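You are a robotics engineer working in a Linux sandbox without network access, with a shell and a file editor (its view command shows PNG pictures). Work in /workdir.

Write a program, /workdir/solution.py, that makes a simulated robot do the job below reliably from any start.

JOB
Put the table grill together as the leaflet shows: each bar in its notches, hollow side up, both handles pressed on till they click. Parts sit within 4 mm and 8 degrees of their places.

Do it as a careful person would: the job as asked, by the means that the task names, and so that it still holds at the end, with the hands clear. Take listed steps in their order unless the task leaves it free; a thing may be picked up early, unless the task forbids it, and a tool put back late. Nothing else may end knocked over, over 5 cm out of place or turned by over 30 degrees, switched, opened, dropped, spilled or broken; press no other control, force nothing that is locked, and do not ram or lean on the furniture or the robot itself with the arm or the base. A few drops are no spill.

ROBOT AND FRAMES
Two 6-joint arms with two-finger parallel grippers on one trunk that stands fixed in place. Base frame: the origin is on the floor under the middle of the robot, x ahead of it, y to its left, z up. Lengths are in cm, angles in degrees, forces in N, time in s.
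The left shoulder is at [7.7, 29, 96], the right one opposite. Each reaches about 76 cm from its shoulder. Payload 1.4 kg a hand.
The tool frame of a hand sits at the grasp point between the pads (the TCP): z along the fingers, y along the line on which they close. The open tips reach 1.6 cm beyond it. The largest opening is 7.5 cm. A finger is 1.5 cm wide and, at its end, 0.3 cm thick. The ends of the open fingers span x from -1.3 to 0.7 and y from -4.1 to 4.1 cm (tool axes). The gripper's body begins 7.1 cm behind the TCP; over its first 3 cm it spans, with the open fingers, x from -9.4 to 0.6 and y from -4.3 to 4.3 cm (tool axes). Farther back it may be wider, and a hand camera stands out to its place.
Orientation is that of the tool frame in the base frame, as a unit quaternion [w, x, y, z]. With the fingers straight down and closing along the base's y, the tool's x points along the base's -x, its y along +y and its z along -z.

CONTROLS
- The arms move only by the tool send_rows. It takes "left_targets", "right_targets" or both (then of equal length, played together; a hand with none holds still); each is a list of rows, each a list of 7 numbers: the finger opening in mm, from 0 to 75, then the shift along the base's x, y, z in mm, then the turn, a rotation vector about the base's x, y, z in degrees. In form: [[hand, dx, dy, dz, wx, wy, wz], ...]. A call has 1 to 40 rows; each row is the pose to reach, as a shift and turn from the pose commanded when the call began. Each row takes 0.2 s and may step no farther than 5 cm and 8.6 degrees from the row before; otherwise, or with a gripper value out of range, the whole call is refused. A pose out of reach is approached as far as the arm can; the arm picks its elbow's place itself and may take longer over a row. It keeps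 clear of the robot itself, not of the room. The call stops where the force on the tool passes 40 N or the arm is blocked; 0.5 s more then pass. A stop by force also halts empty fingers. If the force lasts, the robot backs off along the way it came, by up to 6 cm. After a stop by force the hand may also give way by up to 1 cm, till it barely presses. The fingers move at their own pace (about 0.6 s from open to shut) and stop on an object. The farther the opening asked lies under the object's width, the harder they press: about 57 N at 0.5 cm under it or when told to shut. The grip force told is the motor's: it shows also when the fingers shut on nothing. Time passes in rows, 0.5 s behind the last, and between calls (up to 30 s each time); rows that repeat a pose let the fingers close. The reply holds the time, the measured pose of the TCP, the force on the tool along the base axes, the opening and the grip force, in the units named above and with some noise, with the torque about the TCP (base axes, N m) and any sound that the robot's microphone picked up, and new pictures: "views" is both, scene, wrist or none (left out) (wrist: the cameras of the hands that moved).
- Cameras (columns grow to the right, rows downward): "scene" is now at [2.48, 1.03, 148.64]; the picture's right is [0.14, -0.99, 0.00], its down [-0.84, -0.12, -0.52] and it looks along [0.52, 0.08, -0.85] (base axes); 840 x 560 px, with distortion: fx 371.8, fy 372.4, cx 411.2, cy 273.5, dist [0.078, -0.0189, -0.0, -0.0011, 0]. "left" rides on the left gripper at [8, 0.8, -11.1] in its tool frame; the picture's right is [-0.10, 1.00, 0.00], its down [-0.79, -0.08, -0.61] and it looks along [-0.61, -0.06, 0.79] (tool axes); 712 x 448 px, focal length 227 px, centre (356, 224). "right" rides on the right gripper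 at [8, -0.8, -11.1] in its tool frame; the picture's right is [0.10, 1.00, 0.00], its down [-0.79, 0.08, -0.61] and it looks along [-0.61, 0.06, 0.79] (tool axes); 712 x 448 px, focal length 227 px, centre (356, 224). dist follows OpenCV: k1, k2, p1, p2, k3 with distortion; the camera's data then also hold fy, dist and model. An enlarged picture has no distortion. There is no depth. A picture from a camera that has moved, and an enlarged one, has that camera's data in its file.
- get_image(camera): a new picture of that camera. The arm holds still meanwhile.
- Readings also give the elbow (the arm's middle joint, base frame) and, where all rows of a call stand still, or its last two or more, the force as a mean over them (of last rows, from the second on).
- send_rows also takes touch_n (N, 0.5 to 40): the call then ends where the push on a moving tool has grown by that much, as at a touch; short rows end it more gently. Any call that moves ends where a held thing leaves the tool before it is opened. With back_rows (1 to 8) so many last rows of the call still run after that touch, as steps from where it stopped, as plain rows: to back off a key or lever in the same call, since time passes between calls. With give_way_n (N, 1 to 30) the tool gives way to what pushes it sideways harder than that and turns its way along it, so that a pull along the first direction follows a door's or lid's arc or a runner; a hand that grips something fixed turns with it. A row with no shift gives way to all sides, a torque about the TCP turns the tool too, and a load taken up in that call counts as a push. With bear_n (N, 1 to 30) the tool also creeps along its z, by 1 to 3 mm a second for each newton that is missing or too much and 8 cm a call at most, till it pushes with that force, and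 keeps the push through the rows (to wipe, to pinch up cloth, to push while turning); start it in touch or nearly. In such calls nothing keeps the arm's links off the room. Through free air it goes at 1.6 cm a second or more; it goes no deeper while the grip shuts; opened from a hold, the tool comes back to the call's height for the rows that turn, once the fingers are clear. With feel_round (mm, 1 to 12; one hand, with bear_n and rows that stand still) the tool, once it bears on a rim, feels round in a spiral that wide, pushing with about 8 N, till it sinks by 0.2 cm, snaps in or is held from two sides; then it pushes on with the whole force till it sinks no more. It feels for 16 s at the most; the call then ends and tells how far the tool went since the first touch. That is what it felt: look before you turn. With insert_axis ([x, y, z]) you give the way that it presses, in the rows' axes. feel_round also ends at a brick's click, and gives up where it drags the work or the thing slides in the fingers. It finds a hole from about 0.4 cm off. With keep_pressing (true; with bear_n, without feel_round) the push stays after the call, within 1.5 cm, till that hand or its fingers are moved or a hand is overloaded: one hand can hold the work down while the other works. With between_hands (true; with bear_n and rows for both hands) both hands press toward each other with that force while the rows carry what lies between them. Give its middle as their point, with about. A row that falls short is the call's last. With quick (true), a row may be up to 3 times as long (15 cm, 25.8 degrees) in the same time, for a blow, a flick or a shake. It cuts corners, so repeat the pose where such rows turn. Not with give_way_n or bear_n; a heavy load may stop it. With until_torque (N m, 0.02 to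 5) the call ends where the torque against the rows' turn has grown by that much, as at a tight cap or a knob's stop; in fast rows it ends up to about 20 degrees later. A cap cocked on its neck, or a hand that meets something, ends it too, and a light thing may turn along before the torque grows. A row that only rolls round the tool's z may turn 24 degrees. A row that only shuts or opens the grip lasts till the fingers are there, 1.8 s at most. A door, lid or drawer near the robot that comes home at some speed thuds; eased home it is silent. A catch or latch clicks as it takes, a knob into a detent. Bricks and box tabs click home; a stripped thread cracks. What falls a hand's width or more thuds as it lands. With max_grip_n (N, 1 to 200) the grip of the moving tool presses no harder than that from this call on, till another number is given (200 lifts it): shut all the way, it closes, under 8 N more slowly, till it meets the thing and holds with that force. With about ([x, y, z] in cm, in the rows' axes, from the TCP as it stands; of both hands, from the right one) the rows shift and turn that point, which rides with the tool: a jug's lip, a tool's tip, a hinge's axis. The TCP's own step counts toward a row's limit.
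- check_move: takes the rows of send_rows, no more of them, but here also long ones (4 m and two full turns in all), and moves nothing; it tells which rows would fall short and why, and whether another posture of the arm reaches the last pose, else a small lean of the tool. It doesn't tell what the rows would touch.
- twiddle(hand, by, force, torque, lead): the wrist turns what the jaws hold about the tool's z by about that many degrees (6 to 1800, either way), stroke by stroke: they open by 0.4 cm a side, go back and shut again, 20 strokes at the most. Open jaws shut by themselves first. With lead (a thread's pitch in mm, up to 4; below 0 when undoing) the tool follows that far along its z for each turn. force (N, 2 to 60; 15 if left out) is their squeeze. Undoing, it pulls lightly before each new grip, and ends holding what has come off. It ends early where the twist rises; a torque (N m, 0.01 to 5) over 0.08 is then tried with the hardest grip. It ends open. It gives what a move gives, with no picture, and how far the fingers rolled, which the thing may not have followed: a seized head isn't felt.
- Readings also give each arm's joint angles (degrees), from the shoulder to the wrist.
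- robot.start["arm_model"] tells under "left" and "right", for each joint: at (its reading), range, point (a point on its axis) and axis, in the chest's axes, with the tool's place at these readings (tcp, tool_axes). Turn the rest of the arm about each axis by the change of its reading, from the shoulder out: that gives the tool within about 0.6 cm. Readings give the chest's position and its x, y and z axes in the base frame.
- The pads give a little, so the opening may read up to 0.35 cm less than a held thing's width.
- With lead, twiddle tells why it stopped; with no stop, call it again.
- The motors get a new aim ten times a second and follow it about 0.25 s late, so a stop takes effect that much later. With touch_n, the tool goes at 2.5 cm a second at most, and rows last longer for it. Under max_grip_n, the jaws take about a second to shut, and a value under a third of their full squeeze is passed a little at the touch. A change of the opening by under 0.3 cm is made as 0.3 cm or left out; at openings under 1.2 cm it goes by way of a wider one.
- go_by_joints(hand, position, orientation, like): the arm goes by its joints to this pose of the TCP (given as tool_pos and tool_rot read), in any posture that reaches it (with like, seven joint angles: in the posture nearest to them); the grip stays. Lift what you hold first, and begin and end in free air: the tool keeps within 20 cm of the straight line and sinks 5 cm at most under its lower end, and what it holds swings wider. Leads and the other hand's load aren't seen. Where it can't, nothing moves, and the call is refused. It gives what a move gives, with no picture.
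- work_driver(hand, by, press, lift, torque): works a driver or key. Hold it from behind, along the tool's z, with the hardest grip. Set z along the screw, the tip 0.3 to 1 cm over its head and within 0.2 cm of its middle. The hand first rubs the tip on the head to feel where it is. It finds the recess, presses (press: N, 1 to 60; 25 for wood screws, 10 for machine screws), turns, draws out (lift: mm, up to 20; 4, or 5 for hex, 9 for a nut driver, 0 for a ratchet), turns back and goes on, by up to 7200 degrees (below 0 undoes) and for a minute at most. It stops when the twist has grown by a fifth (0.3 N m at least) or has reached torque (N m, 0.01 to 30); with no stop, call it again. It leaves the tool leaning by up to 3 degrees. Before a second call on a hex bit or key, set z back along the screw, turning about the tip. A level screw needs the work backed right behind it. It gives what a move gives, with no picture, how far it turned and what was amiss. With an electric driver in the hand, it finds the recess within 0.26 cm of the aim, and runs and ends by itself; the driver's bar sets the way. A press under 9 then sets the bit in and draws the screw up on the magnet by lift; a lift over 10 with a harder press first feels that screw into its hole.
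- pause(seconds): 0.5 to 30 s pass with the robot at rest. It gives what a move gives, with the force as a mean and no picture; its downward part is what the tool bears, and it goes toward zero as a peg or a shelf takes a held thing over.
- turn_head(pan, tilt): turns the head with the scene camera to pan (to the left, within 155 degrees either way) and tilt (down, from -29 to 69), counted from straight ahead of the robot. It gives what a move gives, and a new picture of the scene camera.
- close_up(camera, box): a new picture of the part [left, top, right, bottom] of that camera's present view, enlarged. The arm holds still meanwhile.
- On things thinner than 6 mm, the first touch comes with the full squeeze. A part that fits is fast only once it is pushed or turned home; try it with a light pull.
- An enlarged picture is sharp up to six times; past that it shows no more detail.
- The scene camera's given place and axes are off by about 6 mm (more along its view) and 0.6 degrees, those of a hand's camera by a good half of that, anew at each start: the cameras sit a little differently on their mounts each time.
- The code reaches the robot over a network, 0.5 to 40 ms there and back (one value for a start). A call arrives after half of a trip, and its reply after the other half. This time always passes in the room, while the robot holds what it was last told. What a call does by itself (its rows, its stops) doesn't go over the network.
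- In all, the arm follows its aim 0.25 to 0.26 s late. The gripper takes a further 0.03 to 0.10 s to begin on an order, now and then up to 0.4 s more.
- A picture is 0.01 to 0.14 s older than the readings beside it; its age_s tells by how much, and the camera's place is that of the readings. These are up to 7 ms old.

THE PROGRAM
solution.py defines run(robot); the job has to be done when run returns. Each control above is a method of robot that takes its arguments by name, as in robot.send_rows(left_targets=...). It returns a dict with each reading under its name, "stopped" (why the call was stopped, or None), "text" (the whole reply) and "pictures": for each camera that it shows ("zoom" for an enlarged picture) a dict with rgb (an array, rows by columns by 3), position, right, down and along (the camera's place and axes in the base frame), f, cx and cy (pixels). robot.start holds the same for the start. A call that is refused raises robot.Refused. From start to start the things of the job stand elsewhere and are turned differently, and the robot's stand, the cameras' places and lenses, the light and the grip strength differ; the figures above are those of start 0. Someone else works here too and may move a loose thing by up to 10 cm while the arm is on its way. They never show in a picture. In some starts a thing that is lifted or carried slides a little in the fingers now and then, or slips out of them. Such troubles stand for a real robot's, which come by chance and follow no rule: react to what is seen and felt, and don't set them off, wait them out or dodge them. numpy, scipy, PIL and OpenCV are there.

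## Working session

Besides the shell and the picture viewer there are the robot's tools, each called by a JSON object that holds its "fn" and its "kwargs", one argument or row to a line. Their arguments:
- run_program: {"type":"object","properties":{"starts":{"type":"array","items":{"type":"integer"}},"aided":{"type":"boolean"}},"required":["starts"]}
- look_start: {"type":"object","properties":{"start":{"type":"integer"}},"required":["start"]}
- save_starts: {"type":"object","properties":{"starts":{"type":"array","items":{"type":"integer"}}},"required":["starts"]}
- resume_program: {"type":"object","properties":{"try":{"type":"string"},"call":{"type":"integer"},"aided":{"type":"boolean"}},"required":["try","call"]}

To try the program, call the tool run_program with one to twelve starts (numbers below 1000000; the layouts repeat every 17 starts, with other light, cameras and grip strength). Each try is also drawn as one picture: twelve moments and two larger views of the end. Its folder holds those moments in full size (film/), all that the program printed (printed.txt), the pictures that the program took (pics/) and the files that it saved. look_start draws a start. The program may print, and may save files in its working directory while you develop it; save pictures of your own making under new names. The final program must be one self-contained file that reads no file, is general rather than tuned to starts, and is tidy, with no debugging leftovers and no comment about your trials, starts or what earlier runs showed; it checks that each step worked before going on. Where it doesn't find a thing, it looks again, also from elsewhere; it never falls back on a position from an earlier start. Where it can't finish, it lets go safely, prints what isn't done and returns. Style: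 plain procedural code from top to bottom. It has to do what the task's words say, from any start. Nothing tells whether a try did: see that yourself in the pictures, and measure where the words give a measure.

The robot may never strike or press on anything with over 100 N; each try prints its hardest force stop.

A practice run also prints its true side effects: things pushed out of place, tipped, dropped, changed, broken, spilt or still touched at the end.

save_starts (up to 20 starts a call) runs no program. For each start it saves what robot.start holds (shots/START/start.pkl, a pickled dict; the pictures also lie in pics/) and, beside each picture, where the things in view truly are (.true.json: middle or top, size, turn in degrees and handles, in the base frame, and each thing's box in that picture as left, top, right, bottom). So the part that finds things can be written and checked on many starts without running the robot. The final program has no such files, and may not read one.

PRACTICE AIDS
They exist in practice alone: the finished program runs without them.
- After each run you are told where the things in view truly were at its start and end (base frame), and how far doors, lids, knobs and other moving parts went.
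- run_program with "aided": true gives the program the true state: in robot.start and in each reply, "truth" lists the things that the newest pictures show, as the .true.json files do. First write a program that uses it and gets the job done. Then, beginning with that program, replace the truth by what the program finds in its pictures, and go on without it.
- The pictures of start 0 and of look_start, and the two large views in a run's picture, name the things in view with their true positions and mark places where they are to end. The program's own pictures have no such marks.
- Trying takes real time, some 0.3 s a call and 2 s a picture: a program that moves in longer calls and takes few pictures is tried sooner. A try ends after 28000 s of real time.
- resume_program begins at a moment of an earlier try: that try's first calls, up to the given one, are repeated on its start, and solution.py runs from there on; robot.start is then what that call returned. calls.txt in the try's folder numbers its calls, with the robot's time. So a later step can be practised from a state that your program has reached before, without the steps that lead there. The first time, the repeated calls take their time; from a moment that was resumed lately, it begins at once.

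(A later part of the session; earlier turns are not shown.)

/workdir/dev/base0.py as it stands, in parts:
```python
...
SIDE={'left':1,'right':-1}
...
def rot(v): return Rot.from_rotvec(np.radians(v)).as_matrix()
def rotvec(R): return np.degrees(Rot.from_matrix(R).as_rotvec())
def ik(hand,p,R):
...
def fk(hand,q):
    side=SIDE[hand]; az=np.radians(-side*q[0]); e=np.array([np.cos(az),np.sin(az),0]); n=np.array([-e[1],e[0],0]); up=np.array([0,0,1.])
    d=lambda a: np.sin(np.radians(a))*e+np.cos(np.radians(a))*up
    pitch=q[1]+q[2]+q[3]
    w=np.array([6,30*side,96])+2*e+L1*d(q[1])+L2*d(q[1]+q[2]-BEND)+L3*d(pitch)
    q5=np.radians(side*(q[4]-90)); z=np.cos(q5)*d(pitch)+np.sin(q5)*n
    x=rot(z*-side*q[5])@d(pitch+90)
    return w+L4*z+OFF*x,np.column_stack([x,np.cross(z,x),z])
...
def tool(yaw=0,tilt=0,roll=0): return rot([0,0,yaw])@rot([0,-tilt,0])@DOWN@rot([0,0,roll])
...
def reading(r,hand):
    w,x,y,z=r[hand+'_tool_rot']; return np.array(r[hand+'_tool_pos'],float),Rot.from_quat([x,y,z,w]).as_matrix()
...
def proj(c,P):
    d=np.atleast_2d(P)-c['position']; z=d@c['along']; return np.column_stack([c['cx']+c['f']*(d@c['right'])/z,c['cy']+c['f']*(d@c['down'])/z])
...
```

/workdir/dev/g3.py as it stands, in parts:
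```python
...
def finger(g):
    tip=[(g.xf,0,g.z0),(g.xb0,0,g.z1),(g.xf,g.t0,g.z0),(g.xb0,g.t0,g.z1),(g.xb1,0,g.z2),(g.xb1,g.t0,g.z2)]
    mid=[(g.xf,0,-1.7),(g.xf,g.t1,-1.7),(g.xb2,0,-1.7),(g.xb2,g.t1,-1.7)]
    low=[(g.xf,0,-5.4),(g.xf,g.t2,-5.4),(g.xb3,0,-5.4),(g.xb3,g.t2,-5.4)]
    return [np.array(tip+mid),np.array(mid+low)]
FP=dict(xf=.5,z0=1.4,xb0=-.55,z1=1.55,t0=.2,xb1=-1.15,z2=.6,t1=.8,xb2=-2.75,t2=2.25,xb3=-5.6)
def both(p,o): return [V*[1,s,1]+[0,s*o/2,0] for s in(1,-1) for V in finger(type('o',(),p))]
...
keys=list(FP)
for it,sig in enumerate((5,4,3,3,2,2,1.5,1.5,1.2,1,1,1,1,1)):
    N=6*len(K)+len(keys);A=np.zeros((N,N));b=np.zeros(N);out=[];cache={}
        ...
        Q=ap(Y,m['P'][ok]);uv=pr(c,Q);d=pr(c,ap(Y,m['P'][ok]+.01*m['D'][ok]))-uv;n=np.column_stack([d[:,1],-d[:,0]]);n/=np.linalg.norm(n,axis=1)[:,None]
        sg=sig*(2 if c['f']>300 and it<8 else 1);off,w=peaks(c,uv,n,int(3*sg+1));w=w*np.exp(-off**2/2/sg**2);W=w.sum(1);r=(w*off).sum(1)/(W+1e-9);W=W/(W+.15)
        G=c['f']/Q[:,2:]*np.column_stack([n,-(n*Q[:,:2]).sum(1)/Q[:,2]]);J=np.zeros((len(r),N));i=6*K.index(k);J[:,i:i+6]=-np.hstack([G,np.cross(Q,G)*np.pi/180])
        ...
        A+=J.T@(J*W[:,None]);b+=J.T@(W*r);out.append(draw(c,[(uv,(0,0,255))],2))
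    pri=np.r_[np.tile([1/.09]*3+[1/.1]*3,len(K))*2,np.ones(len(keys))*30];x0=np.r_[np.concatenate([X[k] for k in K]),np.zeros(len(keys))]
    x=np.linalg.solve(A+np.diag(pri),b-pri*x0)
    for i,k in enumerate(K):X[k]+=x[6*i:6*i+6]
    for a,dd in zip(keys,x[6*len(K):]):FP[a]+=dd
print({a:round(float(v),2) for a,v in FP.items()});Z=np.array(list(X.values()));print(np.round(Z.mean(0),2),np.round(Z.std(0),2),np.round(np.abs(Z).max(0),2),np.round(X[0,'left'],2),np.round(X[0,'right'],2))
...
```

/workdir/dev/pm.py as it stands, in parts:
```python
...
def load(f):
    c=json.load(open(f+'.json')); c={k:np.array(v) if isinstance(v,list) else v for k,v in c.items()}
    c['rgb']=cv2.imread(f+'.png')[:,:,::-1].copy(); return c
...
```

View /workdir/pics/o1.png

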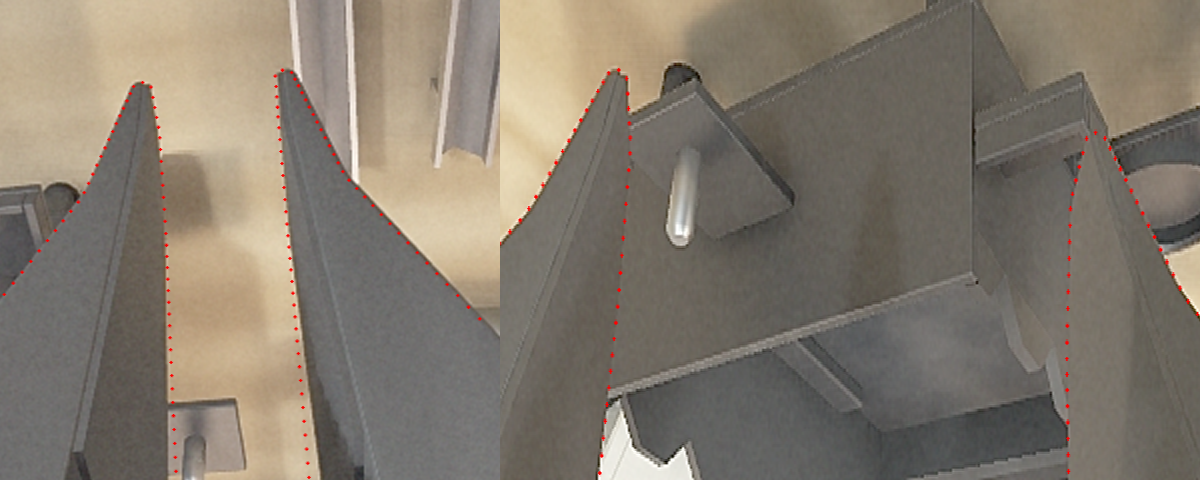

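```bash
cd /workdir/dev; python3 - <<'EOF'
s=open('g3.py').read()
s=s.replace("return [np.array(tip+mid),np.array(mid+low)]","return [np.array(tip+mid)+[0,g.y0,0],np.array(mid+low)+[0,g.y0,0]]").replace("FP=dict(xf=.5,","FP=dict(y0=.08,xf=.5,")
s=s.replace("(5,4,3,3,2,2,1.5,1.5,1.2,1,1,1,1,1)","(5,4,3,3,2,2,2,2,2,2,1.5,1.5,1.5,1.5,1.2,1.2,1,1,1,1,1,1,1,1,1,1)").replace("np.ones(len(keys))*30","np.ones(len(keys))*10").replace("it<8","it<14").replace("W=W/(W+.15)","W=W/(W+.15)*(4 if c['f']>300 else 1)")
s=s.replace("    for i,k in enumerate(K):X[k]+=x[6*i:6*i+6]\n","    for i,k in enumerate(K):X[k]+=x[6*i:6*i+6]\n").replace("    x=np.linalg.solve(A+np.diag(pri),b-pri*x0)","    Mn=np.zeros((6,N));Mn[:,:6*len(K)]=np.tile(np.eye(6),len(K))/len(K);Mn=Mn.T@Mn*(1e5 if it>3 else 0)\n    x=np.linalg.solve(A+np.diag(pri)+Mn,b-pri*x0-Mn@x0)")
open('g3.py','w').write(s)
EOF
python3 g3.py | tail -2
python3 - <<'EOF'
exec(open('base0.py').read())
for h in SIDE:
  X=[];Y=[];Z=[]
  for run in('004','005'):
    for e in pickle.load(open(f'../runs/{run}_start0/log.pkl','rb')):
        if 'cmd' not in e: continue
        r=e['r'];qc=ik(h,*e['cmd'][h])[0];q=np.delete(r[h+'_joint angles'],2)
        if np.abs(qc-q).max()>4: continue
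        p,R=fk(h,q);J=np.array([np.r_[(fk(h,q+d*.01)[0]-p)/100,np.radians(rotvec(fk(h,q+d*.01)[1]@R.T))]/np.radians(.01) for d in np.eye(6)])
        X.append(qc-q);Y.append(J@np.r_[r[h+'_ft_force'],r[h+'_ft_torque']]);Z.append(np.r_[reading(r,h)[0]-p])
  X=np.array(X);Y=np.array(Y);print(h,len(X),'fk err',np.abs(Z).max(0).round(2))
  if h=='right':
    for j in range(6):
        a=np.polyfit(X[:,j],Y[:,j],1);print(j+1,a.round(2),np.std(Y[:,j]-np.polyval(a,X[:,j])).round(2),np.percentile(X[:,j],[2,10,50,90,98]).round(2))
EOF
```

```text
{'y0': 0.06, 'xf': 0.62, 'z0': 1.42, 'xb0': -0.67, 'z1': 1.59, 't0': 0.2, 'xb1': -1.15, 'z2': 0.6, 't1': 0.84, 'xb2': -3.07, 't2': 2.48, 'xb3': -5.6}
[ 0.    0.01 -0.01 -0.    0.    0.  ] [0.21 0.23 0.43 0.09 0.08 0.18] [0.67 0.68 1.74 0.23 0.19 0.49] [-0.11 -0.15 -0.14 -0.11  0.14  0.14] [-0.08 -0.07 -0.33 -0.21 -0.   -0.49]
left 92 fk err [0.05 0.05 0.06]
right 91 fk err [0.06 0.08 0.08]
1 [-0.98  0.02] 0.48 [-0.47 -0.24  0.06  0.4   0.53]
2 [0.74 0.39] 0.91 [-2.03 -1.73 -0.29  1.35  1.73]
3 [-1.67 -0.1 ] 1.34 [-1.9  -1.3  -0.1   0.95  1.42]
4 [1.24 0.45] 1.35 [-1.6  -1.5  -0.3   0.93  1.33]
5 [ 0.08 -0.02] 0.2 [-0.5  -0.4   0.14  0.72  0.83]
6 [-0.2   0.02] 0.16 [-0.51 -0.4   0.21  0.65  0.76]
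```

```bash
cd /workdir
cd dev; cat > truth.py <<'EOF'
import json
def truth(s):
    seen={}
    for c in ('scene','left','right'):
        for t in json.load(open(f'/workdir/shots/{s}/pics/000_{c}.true.json'))['things']: seen[t['name'],tuple(t['centre'])]=t
    return list(seen.values())
EOF
python3 - <<'EOF'
exec(open('base0.py').read());exec(open('truth.py').read())
for s in range(17):
    T={t['name']:t for t in truth(s)};g=T['table grill'];yaw=g['yaw']+90;Q=rot([0,0,yaw]);G=np.array(g['centre'][:2]+[74.])+Q@[2.45,0,0]
    f=lambda h,z,th,d=0:round(float(ik(h,G+Q@[-.5-d,0,z],tool(yaw,th))[1]),1)
    c=T['coal grate'];az=np.degrees(np.arctan2(c['centre'][1]+30,c['centre'][0]-6));y=(c['yaw']+90-az+90)%180-90;P=np.array(c['centre'][:2]+[76.2])
    p=T['ash pan'];py=(p['yaw']+180)%180-90
    print(s,G[:2].round(1),'panL',[f('left',6,t) for t in(35,42,48)],'pick',round(float(ik('left',np.array(p['centre'][:2]+[76.]),tool(py,42))[1]),1),'| grateR',[f('right',8.4,t) for t in(42,48)],'pick r',round(np.hypot(P[0]-6,P[1]+30)),'phi',round(y),[round(float(ik('right',P-rot([0,0,y+az])@[.5,0,0],tool(y+az,t))[1]),1) for t in(42,48)])
EOF
```

```text
0 [58.2  4.5] panL [4.5, 7.0, 9.0] pick 7.5 | grateR [1.6, 3.5] pick r 61 phi 59 [-1.2, -0.2]
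1 [59.1 10.4] panL [6.4, 9.0, 11.0] pick 10.5 | grateR [-2.9, -0.9] pick r 60 phi 14 [6.9, 8.9]
2 [65.8  4.5] panL [-1.9, 0.6, 2.7] pick 5.8 | grateR [-4.5, -2.6] pick r 71 phi 26 [-5.5, -3.6]
3 [62.4 -5. ] panL [-4.1, -1.8, 0.2] pick 5.5 | grateR [3.5, 5.6] pick r 64 phi -26 [1.4, 3.3]
4 [62.5 15.1] panL [4.9, 7.5, 9.7] pick 0.7 | grateR [-8.4, -6.5] pick r 69 phi -76 [-13.2, -13.0]
5 [63.9 -0.8] panL [-3.0, -0.6, 1.4] pick 6.5 | grateR [0.1, 2.2] pick r 72 phi -24 [-6.1, -4.1]
6 [60.7  0.1] panL [0.4, 2.9, 5.0] pick 8.7 | grateR [1.8, 3.8] pick r 72 phi 28 [-7.0, -5.1]
7 [57.4 -5. ] panL [-0.2, 2.1, 3.9] pick 11.3 | grateR [7.7, 9.8] pick r 66 phi 82 [-11.3, -11.5]
8 [57.6 10.4] panL [7.8, 10.4, 12.5] pick 11.0 | grateR [-2.0, -0.1] pick r 57 phi 13 [9.6, 11.6]
9 [57.6  5. ] panL [5.5, 8.0, 10.0] pick 10.7 | grateR [1.7, 3.6] pick r 63 phi -89 [-10.9, -11.4]
10 [62.  -3.5] panL [-2.9, -0.4, 1.5] pick 5.8 | grateR [3.0, 5.0] pick r 70 phi 86 [-17.1, -17.5]
11 [62.6  5. ] panL [1.1, 3.7, 5.7] pick 8.1 | grateR [-2.1, -0.2] pick r 62 phi -9 [4.9, 7.0]
12 [58.8  4.6] panL [4.5, 7.1, 9.2] pick 10.6 | grateR [0.4, 2.2] pick r 63 phi 10 [4.0, 6.1]
13 [62.4  0. ] panL [-1.3, 1.2, 3.2] pick 6.6 | grateR [0.9, 2.9] pick r 71 phi -1 [-4.4, -2.3]
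14 [62.  14.4] panL [5.4, 8.1, 10.2] pick 2.6 | grateR [-7.9, -6.1] pick r 74 phi 70 [-16.1, -15.6]
15 [59.4  4.4] panL [3.6, 6.1, 8.2] pick 10.0 | grateR [0.7, 2.7] pick r 63 phi -88 [-10.4, -10.9]
16 [57.3  9.3] panL [7.6, 10.2, 12.3] pick 9.4 | grateR [-1.0, 0.9] pick r 60 phi -61 [-0.7, 0.2]
```

```bash
cd /workdir
cd dev; cat > e3.py <<'EOF'
def run(robot):
    t0=time.time()
    for h in SIDE:
        p,R=fk(h,[-65,10,85,70,90,0]); x,y,z,w=Rot.from_matrix(R).as_quat()
        r=robot.go_by_joints(hand=h,position=p.tolist(),orientation=[w,x,y,z])
    t1=time.time()
    c=robot.turn_head(pan=0,tilt=55)['pictures']['scene']
    t2=time.time()
    for y0,y1 in((0,66),(-60,8)):
        uv=proj(c,np.array([[x,y,74] for x in(24,95) for y in(y0,y1)],float))
        b=np.r_[np.maximum(uv.min(0),0),np.minimum(uv.max(0),[840,560])]
        robot.close_up(camera='scene',box=[int(v) for v in b])
    print(round(t1-t0,1),round(t2-t1,1),round(time.time()-t2,1))
EOF
cat base0.py e3.py > ../solution.py
```

```text
(no output)
```

{"fn": "run_program", "kwargs": {
  "starts": [0,1,2,3,4,5,6,7,8]
}}

```text
start 0: the program ran to its end; ended at 5 s after 5 calls; force stops 0; side effects: none; picture: runs/006_start0/film.png
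truly, at the start (base frame, cm): table grill middle [55.8, 4.5, 79.2], turned -89.0 degrees; ash pan middle [64.8, 32.4, 75.1], turned -94.0 degrees; coal grate middle [67.1, -30.3, 75.1], turned 149.0 degrees; grease cup middle [39.5, -35.7, 75.8], turned -177.0 degrees; grease gutter middle [33.0, 4.3, 74.8], turned -88.0 degrees; grill bar middle [41.5, 24.5, 75.0], turned -90.0 degrees; grill bar middle [41.2, 30.0, 75.0], turned -95.0 degrees; grill bar middle [42.1, 41.7, 75.0], turned -127.0 degrees; grill bar middle [41.1, -15.0, 75.0], turned -89.0 degrees; grill bar middle [41.3, -22.3, 75.0], turned -78.0 degrees; grill bar middle [41.1, -2.6, 75.0], turned -9.0 degrees; wooden handle middle [32.5, 18.7, 75.5], turned -87.0 degrees; wooden handle middle [39.5, 12.1, 75.5], turned 17.0 degrees; long mixer tube middle [40.0, -42.0, 77.7], turned -90.0 degrees
truly, at the end (base frame, cm): table grill middle [55.8, 4.5, 79.2], turned -89.0 degrees; ash pan middle [64.8, 32.4, 75.1], turned -94.0 degrees; coal grate middle [67.1, -30.3, 75.1], turned 149.0 degrees; grease cup middle [39.5, -35.7, 75.8], turned -177.0 degrees; grease gutter middle [33.0, 4.3, 74.8], turned -88.0 degrees; grill bar middle [41.5, 24.5, 75.0], turned -90.0 degrees; grill bar middle [41.2, 30.0, 75.0], turned -95.0 degrees; grill bar middle [42.1, 41.7, 75.0], turned -127.0 degrees; grill bar middle [41.1, -15.0, 75.0], turned -89.0 degrees; grill bar middle [41.3, -22.3, 75.0], turned -78.0 degrees; grill bar middle [41.1, -2.6, 75.0], turned -9.0 degrees; wooden handle middle [32.5, 18.7, 75.5], turned -87.0 degrees; wooden handle middle [39.5, 12.1, 75.5], turned 17.0 degrees; brass jet middle [38.0, -58.0, 75.1], turned -90.0 degrees; brass jet middle [38.0, -64.0, 75.1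], turned -90.0 degrees; short mixer tube middle [38.0, -50.0, 76.5], turned -90.0 degrees
7.6 4.1 5.1

start 1: the program ran to its end; ended at 5 s after 5 calls; force stops 0; side effects: none; picture: runs/006_start1/film.png
truly, at the start (base frame, cm): table grill middle [56.7, 10.3, 79.2], turned -88.0 degrees; ash pan middle [60.9, 40.4, 75.1], turned -85.0 degrees; coal grate middle [65.1, -22.0, 75.1], turned -68.0 degrees; grease cup middle [41.3, 2.7, 75.8], turned -82.0 degrees; grease gutter middle [34.6, 4.8, 74.8], turned -93.0 degrees; grill bar middle [42.5, 30.1, 75.0], turned -90.0 degrees; grill bar middle [43.2, 35.0, 75.0], turned -87.0 degrees; grill bar middle [42.4, 44.6, 75.0], turned 111.0 degrees; grill bar middle [42.2, -10.4, 75.0], turned -88.0 degrees; grill bar middle [40.2, -17.9, 75.0], turned -102.0 degrees; grill bar middle [43.5, -30.9, 75.0], turned 93.0 degrees; wooden handle middle [38.3, 22.1, 75.5], turned -87.0 degrees; wooden handle middle [40.8, 13.8, 75.5], turned 120.0 degrees; long mixer tube middle [40.0, -37.0, 77.7], turned -90.0 degrees; short mixer tube middle [38.0, -45.0, 76.5], turned -90.0 degrees; long mixer tube middle [47.0, -42.0, 77.7], turned -90.0 degrees
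truly, at the end (base frame, cm): table grill middle [56.7, 10.3, 79.2], turned -88.0 degrees; ash pan middle [60.9, 40.4, 75.1], turned -85.0 degrees; coal grate middle [65.1, -22.0, 75.1], turned -68.0 degrees; grease cup middle [41.3, 2.7, 75.8], turned -82.0 degrees; grease gutter middle [34.6, 4.8, 74.8], turned -93.0 degrees; grill bar middle [42.5, 30.1, 75.0], turned -90.0 degrees; grill bar middle [43.2, 35.0, 75.0], turned -87.0 degrees; grill bar middle [42.4, 44.6, 75.0], turned 111.0 degrees; grill bar middle [42.2, -10.4, 75.0], turned -88.0 degrees; grill bar middle [40.2, -17.9, 75.0], turned -102.0 degrees; grill bar middle [43.5, -30.9, 75.0], turned 93.0 degrees; wooden handle middle [38.3, 22.1, 75.5], turned -87.0 degrees; wooden handle middle [40.8, 13.8, 75.5], turned 120.0 degrees; brass jet middle [38.0, -59.0, 75.1], turned -90.0 degrees; brass jet middle [38.0, -53.0, 75.1], turned -90.0 degrees; brass jet middle [38.0, -65.0, 75.1], turned -90.0 degrees
5.9 5.0 6.2

start 2: the program ran to its end; ended at 5 s after 5 calls; force stops 0; side effects: none; picture: runs/006_start2/film.png
truly, at the start (base frame, cm): table grill middle [63.4, 4.5, 79.2], turned -91.0 degrees; ash pan middle [66.0, 37.4, 75.1], turned -75.0 degrees; coal grate middle [77.0, -26.0, 75.1], turned 119.0 degrees; grease cup middle [45.5, -6.2, 75.8], turned -111.0 degrees; grease gutter middle [39.1, -0.1, 74.8], turned -87.0 degrees; grill bar middle [44.9, 24.9, 75.0], turned -96.0 degrees; grill bar middle [46.5, 29.5, 75.0], turned -90.0 degrees; grill bar middle [49.5, 42.1, 75.0], turned -25.0 degrees; grill bar middle [46.3, -14.6, 75.0], turned -90.0 degrees; grill bar middle [53.8, -23.0, 75.0], turned -77.0 degrees; grill bar middle [48.8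, -35.3, 75.0], turned -90.0 degrees; wooden handle middle [38.6, 35.1, 75.5], turned -180.0 degrees; wooden handle middle [45.6, 2.9, 75.5], turned -57.0 degrees; long mixer tube middle [45.0, -42.0, 77.7], turned -90.0 degrees
truly, at the end (base frame, cm): table grill middle [63.4, 4.5, 79.2], turned -91.0 degrees; ash pan middle [66.0, 37.4, 75.1], turned -75.0 degrees; coal grate middle [77.0, -26.0, 75.1], turned 119.0 degrees; grease cup middle [45.5, -6.2, 75.8], turned -111.0 degrees; grease gutter middle [39.1, -0.1, 74.8], turned -87.0 degrees; grill bar middle [44.9, 24.9, 75.0], turned -96.0 degrees; grill bar middle [46.5, 29.5, 75.0], turned -90.0 degrees; grill bar middle [49.5, 42.1, 75.0], turned -25.0 degrees; grill bar middle [46.3, -14.6, 75.0], turned -90.0 degrees; grill bar middle [53.8, -23.0, 75.0], turned -77.0 degrees; grill bar middle [48.8, -35.3, 75.0], turned -90.0 degrees; wooden handle middle [38.6, 35.1, 75.5], turned -180.0 degrees; wooden handle middle [45.6, 2.9, 75.5], turned -57.0 degrees; brass jet middle [43.0, -58.0, 75.1], turned -90.0 degrees; brass jet middle [43.0, -64.0, 75.1], turned -90.0 degrees; short mixer tube middle [43.0, -50.0, 76.5], turned -90.0 degrees
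5.7 5.0 6.1

start 3: the program ran to its end; ended at 4 s after 5 calls; force stops 0; side effects: none; picture: runs/006_start3/film.png
truly, at the start (base frame, cm): table grill middle [60.0, -5.0, 79.2], turned -90.0 degrees; ash pan middle [66.7, 25.1, 75.1], turned -91.0 degrees; coal grate middle [69.5, -39.3, 75.1], turned -124.0 degrees; grease cup middle [43.7, -15.5, 75.8], turned -47.0 degrees; grease gutter middle [37.7, -8.2, 74.8], turned -92.0 degrees; grill bar middle [48.4, 14.7, 75.0], turned -91.0 degrees; grill bar middle [46.0, 21.6, 75.0], turned -79.0 degrees; grill bar middle [48.2, 33.4, 75.0], turned -122.0 degrees; grill bar middle [44.3, -24.2, 75.0], turned -87.0 degrees; grill bar middle [44.2, -29.5, 75.0], turned -86.0 degrees; grill bar middle [45.8, -37.5, 75.0], turned -102.0 degrees; wooden handle middle [44.3, 8.2, 75.5], turned -150.0 degrees; wooden handle middle [43.6, -2.6, 75.5], turned 82.0 degrees; long mixer tube middle [45.0, -52.0, 77.7], turned -90.0 degrees
truly, at the end (base frame, cm): table grill middle [60.0, -5.0, 79.2], turned -90.0 degrees; ash pan middle [66.7, 25.1, 75.1], turned -91.0 degrees; coal grate middle [69.5, -39.3, 75.1], turned -124.0 degrees; grease cup middle [43.7, -15.5, 75.8], turned -47.0 degrees; grease gutter middle [37.7, -8.2, 74.8], turned -92.0 degrees; grill bar middle [48.4, 14.7, 75.0], turned -91.0 degrees; grill bar middle [46.0, 21.6, 75.0], turned -79.0 degrees; grill bar middle [48.2, 33.4, 75.0], turned -122.0 degrees; grill bar middle [44.3, -24.2, 75.0], turned -87.0 degrees; grill bar middle [44.2, -29.5, 75.0], turned -86.0 degrees; grill bar middle [45.8, -37.5, 75.0], turned -102.0 degrees; wooden handle middle [44.3, 8.2, 75.5], turned -150.0 degrees; wooden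 handle middle [43.6, -2.6, 75.5], turned 82.0 degrees; short mixer tube middle [43.0, -60.0, 76.5], turned -90.0 degrees; long mixer tube middle [45.0, -52.0, 77.7], turned -90.0 degrees; brass jet middle [43.0, -68.0, 75.1], turned -90.0 degrees
3.8 3.8 4.5

start 4: the program ran to its end; ended at 4 s after 5 calls; force stops 0; side effects: none; picture: runs/006_start4/film.png
truly, at the start (base frame, cm): table grill middle [60.1, 15.0, 79.2], turned -87.0 degrees; ash pan middle [66.2, 51.2, 75.1], turned -102.0 degrees; coal grate middle [74.1, -18.7, 75.1], turned -157.0 degrees; grease cup middle [44.8, 3.4, 75.8], turned 11.0 degrees; grease gutter middle [37.7, 11.2, 74.8], turned -82.0 degrees; grill bar middle [49.9, 35.2, 75.0], turned -93.0 degrees; grill bar middle [44.5, 42.5, 75.0], turned -84.0 degrees; grill bar middle [43.7, 49.0, 75.0], turned 84.0 degrees; grill bar middle [45.4, -5.1, 75.0], turned -95.0 degrees; grill bar middle [46.2, -10.5, 75.0], turned -97.0 degrees; grill bar middle [46.8, -22.1, 75.0], turned 125.0 degrees; wooden handle middle [41.2, 26.6, 75.5], turned 120.0 degrees; wooden handle middle [36.2, 34.5, 75.5], turned 80.0 degrees; short mixer tube middle [43.0, -40.0, 76.5], turned -90.0 degrees; long mixer tube middle [45.0, -32.0, 77.7], turned -90.0 degrees; brass jet middle [43.0, -48.0, 75.1], turned -90.0 degrees
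truly, at the end (base frame, cm): table grill middle [60.1, 15.0, 79.2], turned -87.0 degrees; ash pan middle [66.2, 51.2, 75.1], turned -102.0 degrees; coal grate middle [74.1, -18.7, 75.1], turned -157.0 degrees; grease cup middle [44.8, 3.4, 75.8], turned 11.0 degrees; grease gutter middle [37.7, 11.2, 74.8], turned -82.0 degrees; grill bar middle [49.9, 35.2, 75.0], turned -93.0 degrees; grill bar middle [44.5, 42.5, 75.0], turned -84.0 degrees; grill bar middle [43.7, 49.0, 75.0], turned 84.0 degrees; grill bar middle [45.4, -5.1, 75.0], turned -95.0 degrees; grill bar middle [46.2, -10.5, 75.0], turned -97.0 degrees; grill bar middle [46.8, -22.1, 75.0], turned 125.0 degrees; wooden handle middle [41.2, 26.6, 75.5], turned 120.0 degrees; wooden handle middle [36.2, 34.5, 75.5], turned 80.0 degrees; brass jet middle [43.0, -60.0, 75.1], turned -90.0 degrees; brass jet middle [43.0, -54.0, 75.1], turned -90.0 degrees; brass jet middle [43.0, -48.0, 75.1], turned -90.0 degrees
4.2 3.8 5.8

start 5: the program ran to its end; ended at 4 s after 5 calls; force stops 0; side effects: none; picture: runs/006_start5/film.png
truly, at the start (base frame, cm): table grill middle [61.5, -0.8, 79.2], turned -89.0 degrees; ash pan middle [65.7, 32.8, 75.1], turned 84.0 degrees; coal grate middle [77.8, -32.0, 75.1], turned -116.0 degrees; grease cup middle [45.7, -30.1, 75.8], turned -177.0 degrees; grease gutter middle [36.5, -1.2, 74.8], turned -89.0 degrees; grill bar middle [45.7, 20.6, 75.0], turned -92.0 degrees; grill bar middle [47.5, 25.8, 75.0], turned -94.0 degrees; grill bar middle [44.5, 32.9, 75.0], turned 101.0 degrees; grill bar middle [46.8, -20.2, 75.0], turned -90.0 degrees; grill bar middle [47.7, -24.1, 75.0], turned -88.0 degrees; grill bar middle [56.7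, -39.6, 75.0], turned -159.0 degrees; wooden handle middle [44.6, 4.2, 75.5], turned -19.0 degrees; wooden handle middle [45.5, -5.5, 75.5], turned -116.0 degrees; long mixer tube middle [45.0, -47.0, 77.7], turned -90.0 degrees; short mixer tube middle [43.0, -55.0, 76.5], turned -90.0 degrees; long mixer tube middle [52.0, -52.0, 77.7], turned -90.0 degrees
truly, at the end (base frame, cm): table grill middle [61.5, -0.8, 79.2], turned -89.0 degrees; ash pan middle [65.7, 32.8, 75.1], turned 84.0 degrees; coal grate middle [77.8, -32.0, 75.1], turned -116.0 degrees; grease cup middle [45.7, -30.1, 75.8], turned -177.0 degrees; grease gutter middle [36.5, -1.2, 74.8], turned -89.0 degrees; grill bar middle [45.7, 20.6, 75.0], turned -92.0 degrees; grill bar middle [47.5, 25.8, 75.0], turned -94.0 degrees; grill bar middle [44.5, 32.9, 75.0], turned 101.0 degrees; grill bar middle [46.8, -20.2, 75.0], turned -90.0 degrees; grill bar middle [47.7, -24.1, 75.0], turned -88.0 degrees; grill bar middle [56.7, -39.6, 75.0], turned -159.0 degrees; wooden handle middle [44.6, 4.2, 75.5], turned -19.0 degrees; wooden handle middle [45.5, -5.5, 75.5], turned -116.0 degrees; short mixer tube middle [43.0, -55.0, 76.5], turned -90.0 degrees; brass jet middle [43.0, -63.0, 75.1], turned -90.0 degrees; long mixer tube middle [45.0, -47.0, 77.7], turned -90.0 degrees
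3.9 3.6 5.1

start 6: the program ran to its end; ended at 4 s after 5 calls; force stops 0; side effects: none; picture: runs/006_start6/film.png
truly, at the start (base frame, cm): table grill middle [58.3, 0.2, 79.2], turned -93.0 degrees; ash pan middle [63.7, 27.8, 75.1], turned -91.0 degrees; coal grate middle [78.3, -31.7, 75.1], turned 117.0 degrees; grease cup middle [60.5, -27.8, 75.8], turned 170.0 degrees; grease gutter middle [36.0, 1.9, 74.8], turned -89.0 degrees; grill bar middle [46.5, 19.5, 75.0], turned -90.0 degrees; grill bar middle [46.3, 24.5, 75.0], turned -89.0 degrees; grill bar middle [53.4, 40.8, 75.0], turned 80.0 degrees; grill bar middle [47.7, -19.9, 75.0], turned -96.0 degrees; grill bar middle [46.5, -24.5, 75.0], turned -90.0 degrees; grill bar middle [42.5, -36.6, 75.0], turned -124.0 degrees; wooden handle middle [42.5, -13.3, 75.5], turned 52.0 degrees; wooden handle middle [41.7, 13.5, 75.5], turned 169.0 degrees; long mixer tube middle [45.0, -47.0, 77.7], turned -90.0 degrees
truly, at the end (base frame, cm): table grill middle [58.3, 0.2, 79.2], turned -93.0 degrees; ash pan middle [63.7, 27.8, 75.1], turned -91.0 degrees; coal grate middle [78.3, -31.7, 75.1], turned 117.0 degrees; grease cup middle [60.5, -27.8, 75.8], turned 170.0 degrees; grease gutter middle [36.0, 1.9, 74.8], turned -89.0 degrees; grill bar middle [46.5, 19.5, 75.0], turned -90.0 degrees; grill bar middle [46.3, 24.5, 75.0], turned -89.0 degrees; grill bar middle [53.4, 40.8, 75.0], turned 80.0 degrees; grill bar middle [47.7, -19.9, 75.0], turned -96.0 degrees; grill bar middle [46.5, -24.5, 75.0], turned -90.0 degrees; grill bar middle [42.5, -36.6, 75.0], turned -124.0 degrees; wooden handle middle [42.5, -13.3, 75.5], turned 52.0 degrees; wooden handle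 middle [41.7, 13.5, 75.5], turned 169.0 degrees; short mixer tube middle [43.0, -55.0, 76.5], turned -90.0 degrees; brass jet middle [43.0, -63.0, 75.1], turned -90.0 degrees; brass jet middle [43.0, -69.0, 75.1], turned -90.0 degrees
4.7 4.0 3.9

start 7: the program ran to its end; ended at 5 s after 5 calls; force stops 0; side effects: none; picture: runs/006_start7/film.png
truly, at the start (base frame, cm): table grill middle [55.0, -5.0, 79.2], turned -90.0 degrees; ash pan middle [60.7, 23.8, 75.1], turned -90.0 degrees; coal grate middle [70.7, -40.5, 75.1], turned 163.0 degrees; grease cup middle [32.1, -21.3, 75.8], turned -99.0 degrees; grease gutter middle [34.0, -4.4, 74.8], turned -78.0 degrees; grill bar middle [39.5, 15.7, 75.0], turned -90.0 degrees; grill bar middle [39.6, 21.8, 75.0], turned -84.0 degrees; grill bar middle [37.2, 33.4, 75.0], turned -134.0 degrees; grill bar middle [47.3, -25.0, 75.0], turned -90.0 degrees; grill bar middle [47.2, -43.7, 75.0], turned 91.0 degrees; grill bar middle [42.6, -34.7, 75.0], turned -100.0 degrees; wooden handle middle [35.1, 9.6, 75.5], turned -4.0 degrees; wooden handle middle [41.4, -3.3, 75.5], turned 176.0 degrees; long mixer tube middle [40.0, -52.0, 77.7], turned -90.0 degrees
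truly, at the end (base frame, cm): table grill middle [55.0, -5.0, 79.2], turned -90.0 degrees; ash pan middle [60.7, 23.8, 75.1], turned -90.0 degrees; coal grate middle [70.7, -40.5, 75.1], turned 163.0 degrees; grease cup middle [32.1, -21.3, 75.8], turned -99.0 degrees; grease gutter middle [34.0, -4.4, 74.8], turned -78.0 degrees; grill bar middle [39.5, 15.7, 75.0], turned -90.0 degrees; grill bar middle [39.6, 21.8, 75.0], turned -84.0 degrees; grill bar middle [37.2, 33.4, 75.0], turned -134.0 degrees; grill bar middle [47.3, -25.0, 75.0], turned -90.0 degrees; grill bar middle [47.2, -43.7, 75.0], turned 91.0 degrees; grill bar middle [42.6, -34.7, 75.0], turned -100.0 degrees; wooden handle middle [35.1, 9.6, 75.5], turned -4.0 degrees; wooden handle middle [41.4, -3.3, 75.5], turned 176.0 degrees; short mixer tube middle [38.0, -60.0, 76.5], turned -90.0 degrees; long mixer tube middle [40.0, -52.0, 77.7], turned -90.0 degrees; brass jet middle [38.0, -68.0, 75.1], turned -90.0 degrees
4.9 3.7 4.9

start 8: the program ran to its end; ended at 4 s after 5 calls; force stops 0; side effects: none; picture: runs/006_start8/film.png
truly, at the start (base frame, cm): table grill middle [55.2, 10.4, 79.2], turned -89.0 degrees; ash pan middle [59.6, 41.7, 75.1], turned -94.0 degrees; coal grate middle [62.7, -24.3, 75.1], turned -71.0 degrees; grease cup middle [37.7, -30.8, 75.8], turned -174.0 degrees; grease gutter middle [36.6, 5.1, 74.8], turned -75.0 degrees; grill bar middle [41.5, 29.5, 75.0], turned -90.0 degrees; grill bar middle [41.5, 34.5, 75.0], turned -90.0 degrees; grill bar middle [36.2, 47.3, 75.0], turned 1.0 degrees; grill bar middle [40.1, -9.6, 75.0], turned -89.0 degrees; grill bar middle [40.9, -15.8, 75.0], turned -90.0 degrees; grill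 bar middle [41.5, -19.5, 75.0], turned -90.0 degrees; wooden handle middle [36.8, 20.4, 75.5], turned -168.0 degrees; wooden handle middle [42.7, 41.2, 75.5], turned -139.0 degrees; short mixer tube middle [38.0, -45.0, 76.5], turned -90.0 degrees; long mixer tube middle [40.0, -37.0, 77.7], turned -90.0 degrees; brass jet middle [38.0, -53.0, 75.1], turned -90.0 degrees
truly, at the end (base frame, cm): table grill middle [55.2, 10.4, 79.2], turned -89.0 degrees; ash pan middle [59.6, 41.7, 75.1], turned -94.0 degrees; coal grate middle [62.7, -24.3, 75.1], turned -71.0 degrees; grease cup middle [37.7, -30.8, 75.8], turned -174.0 degrees; grease gutter middle [36.6, 5.1, 74.8], turned -75.0 degrees; grill bar middle [41.5, 29.5, 75.0], turned -90.0 degrees; grill bar middle [41.5, 34.5, 75.0], turned -90.0 degrees; grill bar middle [36.2, 47.3, 75.0], turned 1.0 degrees; grill bar middle [40.1, -9.6, 75.0], turned -89.0 degrees; grill bar middle [40.9, -15.8, 75.0], turned -90.0 degrees; grill bar middle [41.5, -19.5, 75.0], turned -90.0 degrees; wooden handle middle [36.8, 20.4, 75.5], turned -168.0 degrees; wooden handle middle [42.7, 41.2, 75.5], turned -139.0 degrees; brass jet middle [38.0, -59.0, 75.1], turned -90.0 degrees; brass jet middle [38.0, -65.0, 75.1], turned -90.0 degrees; brass jet middle [38.0, -53.0, 75.1], turned -90.0 degrees
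4.4 3.9 4.1
```

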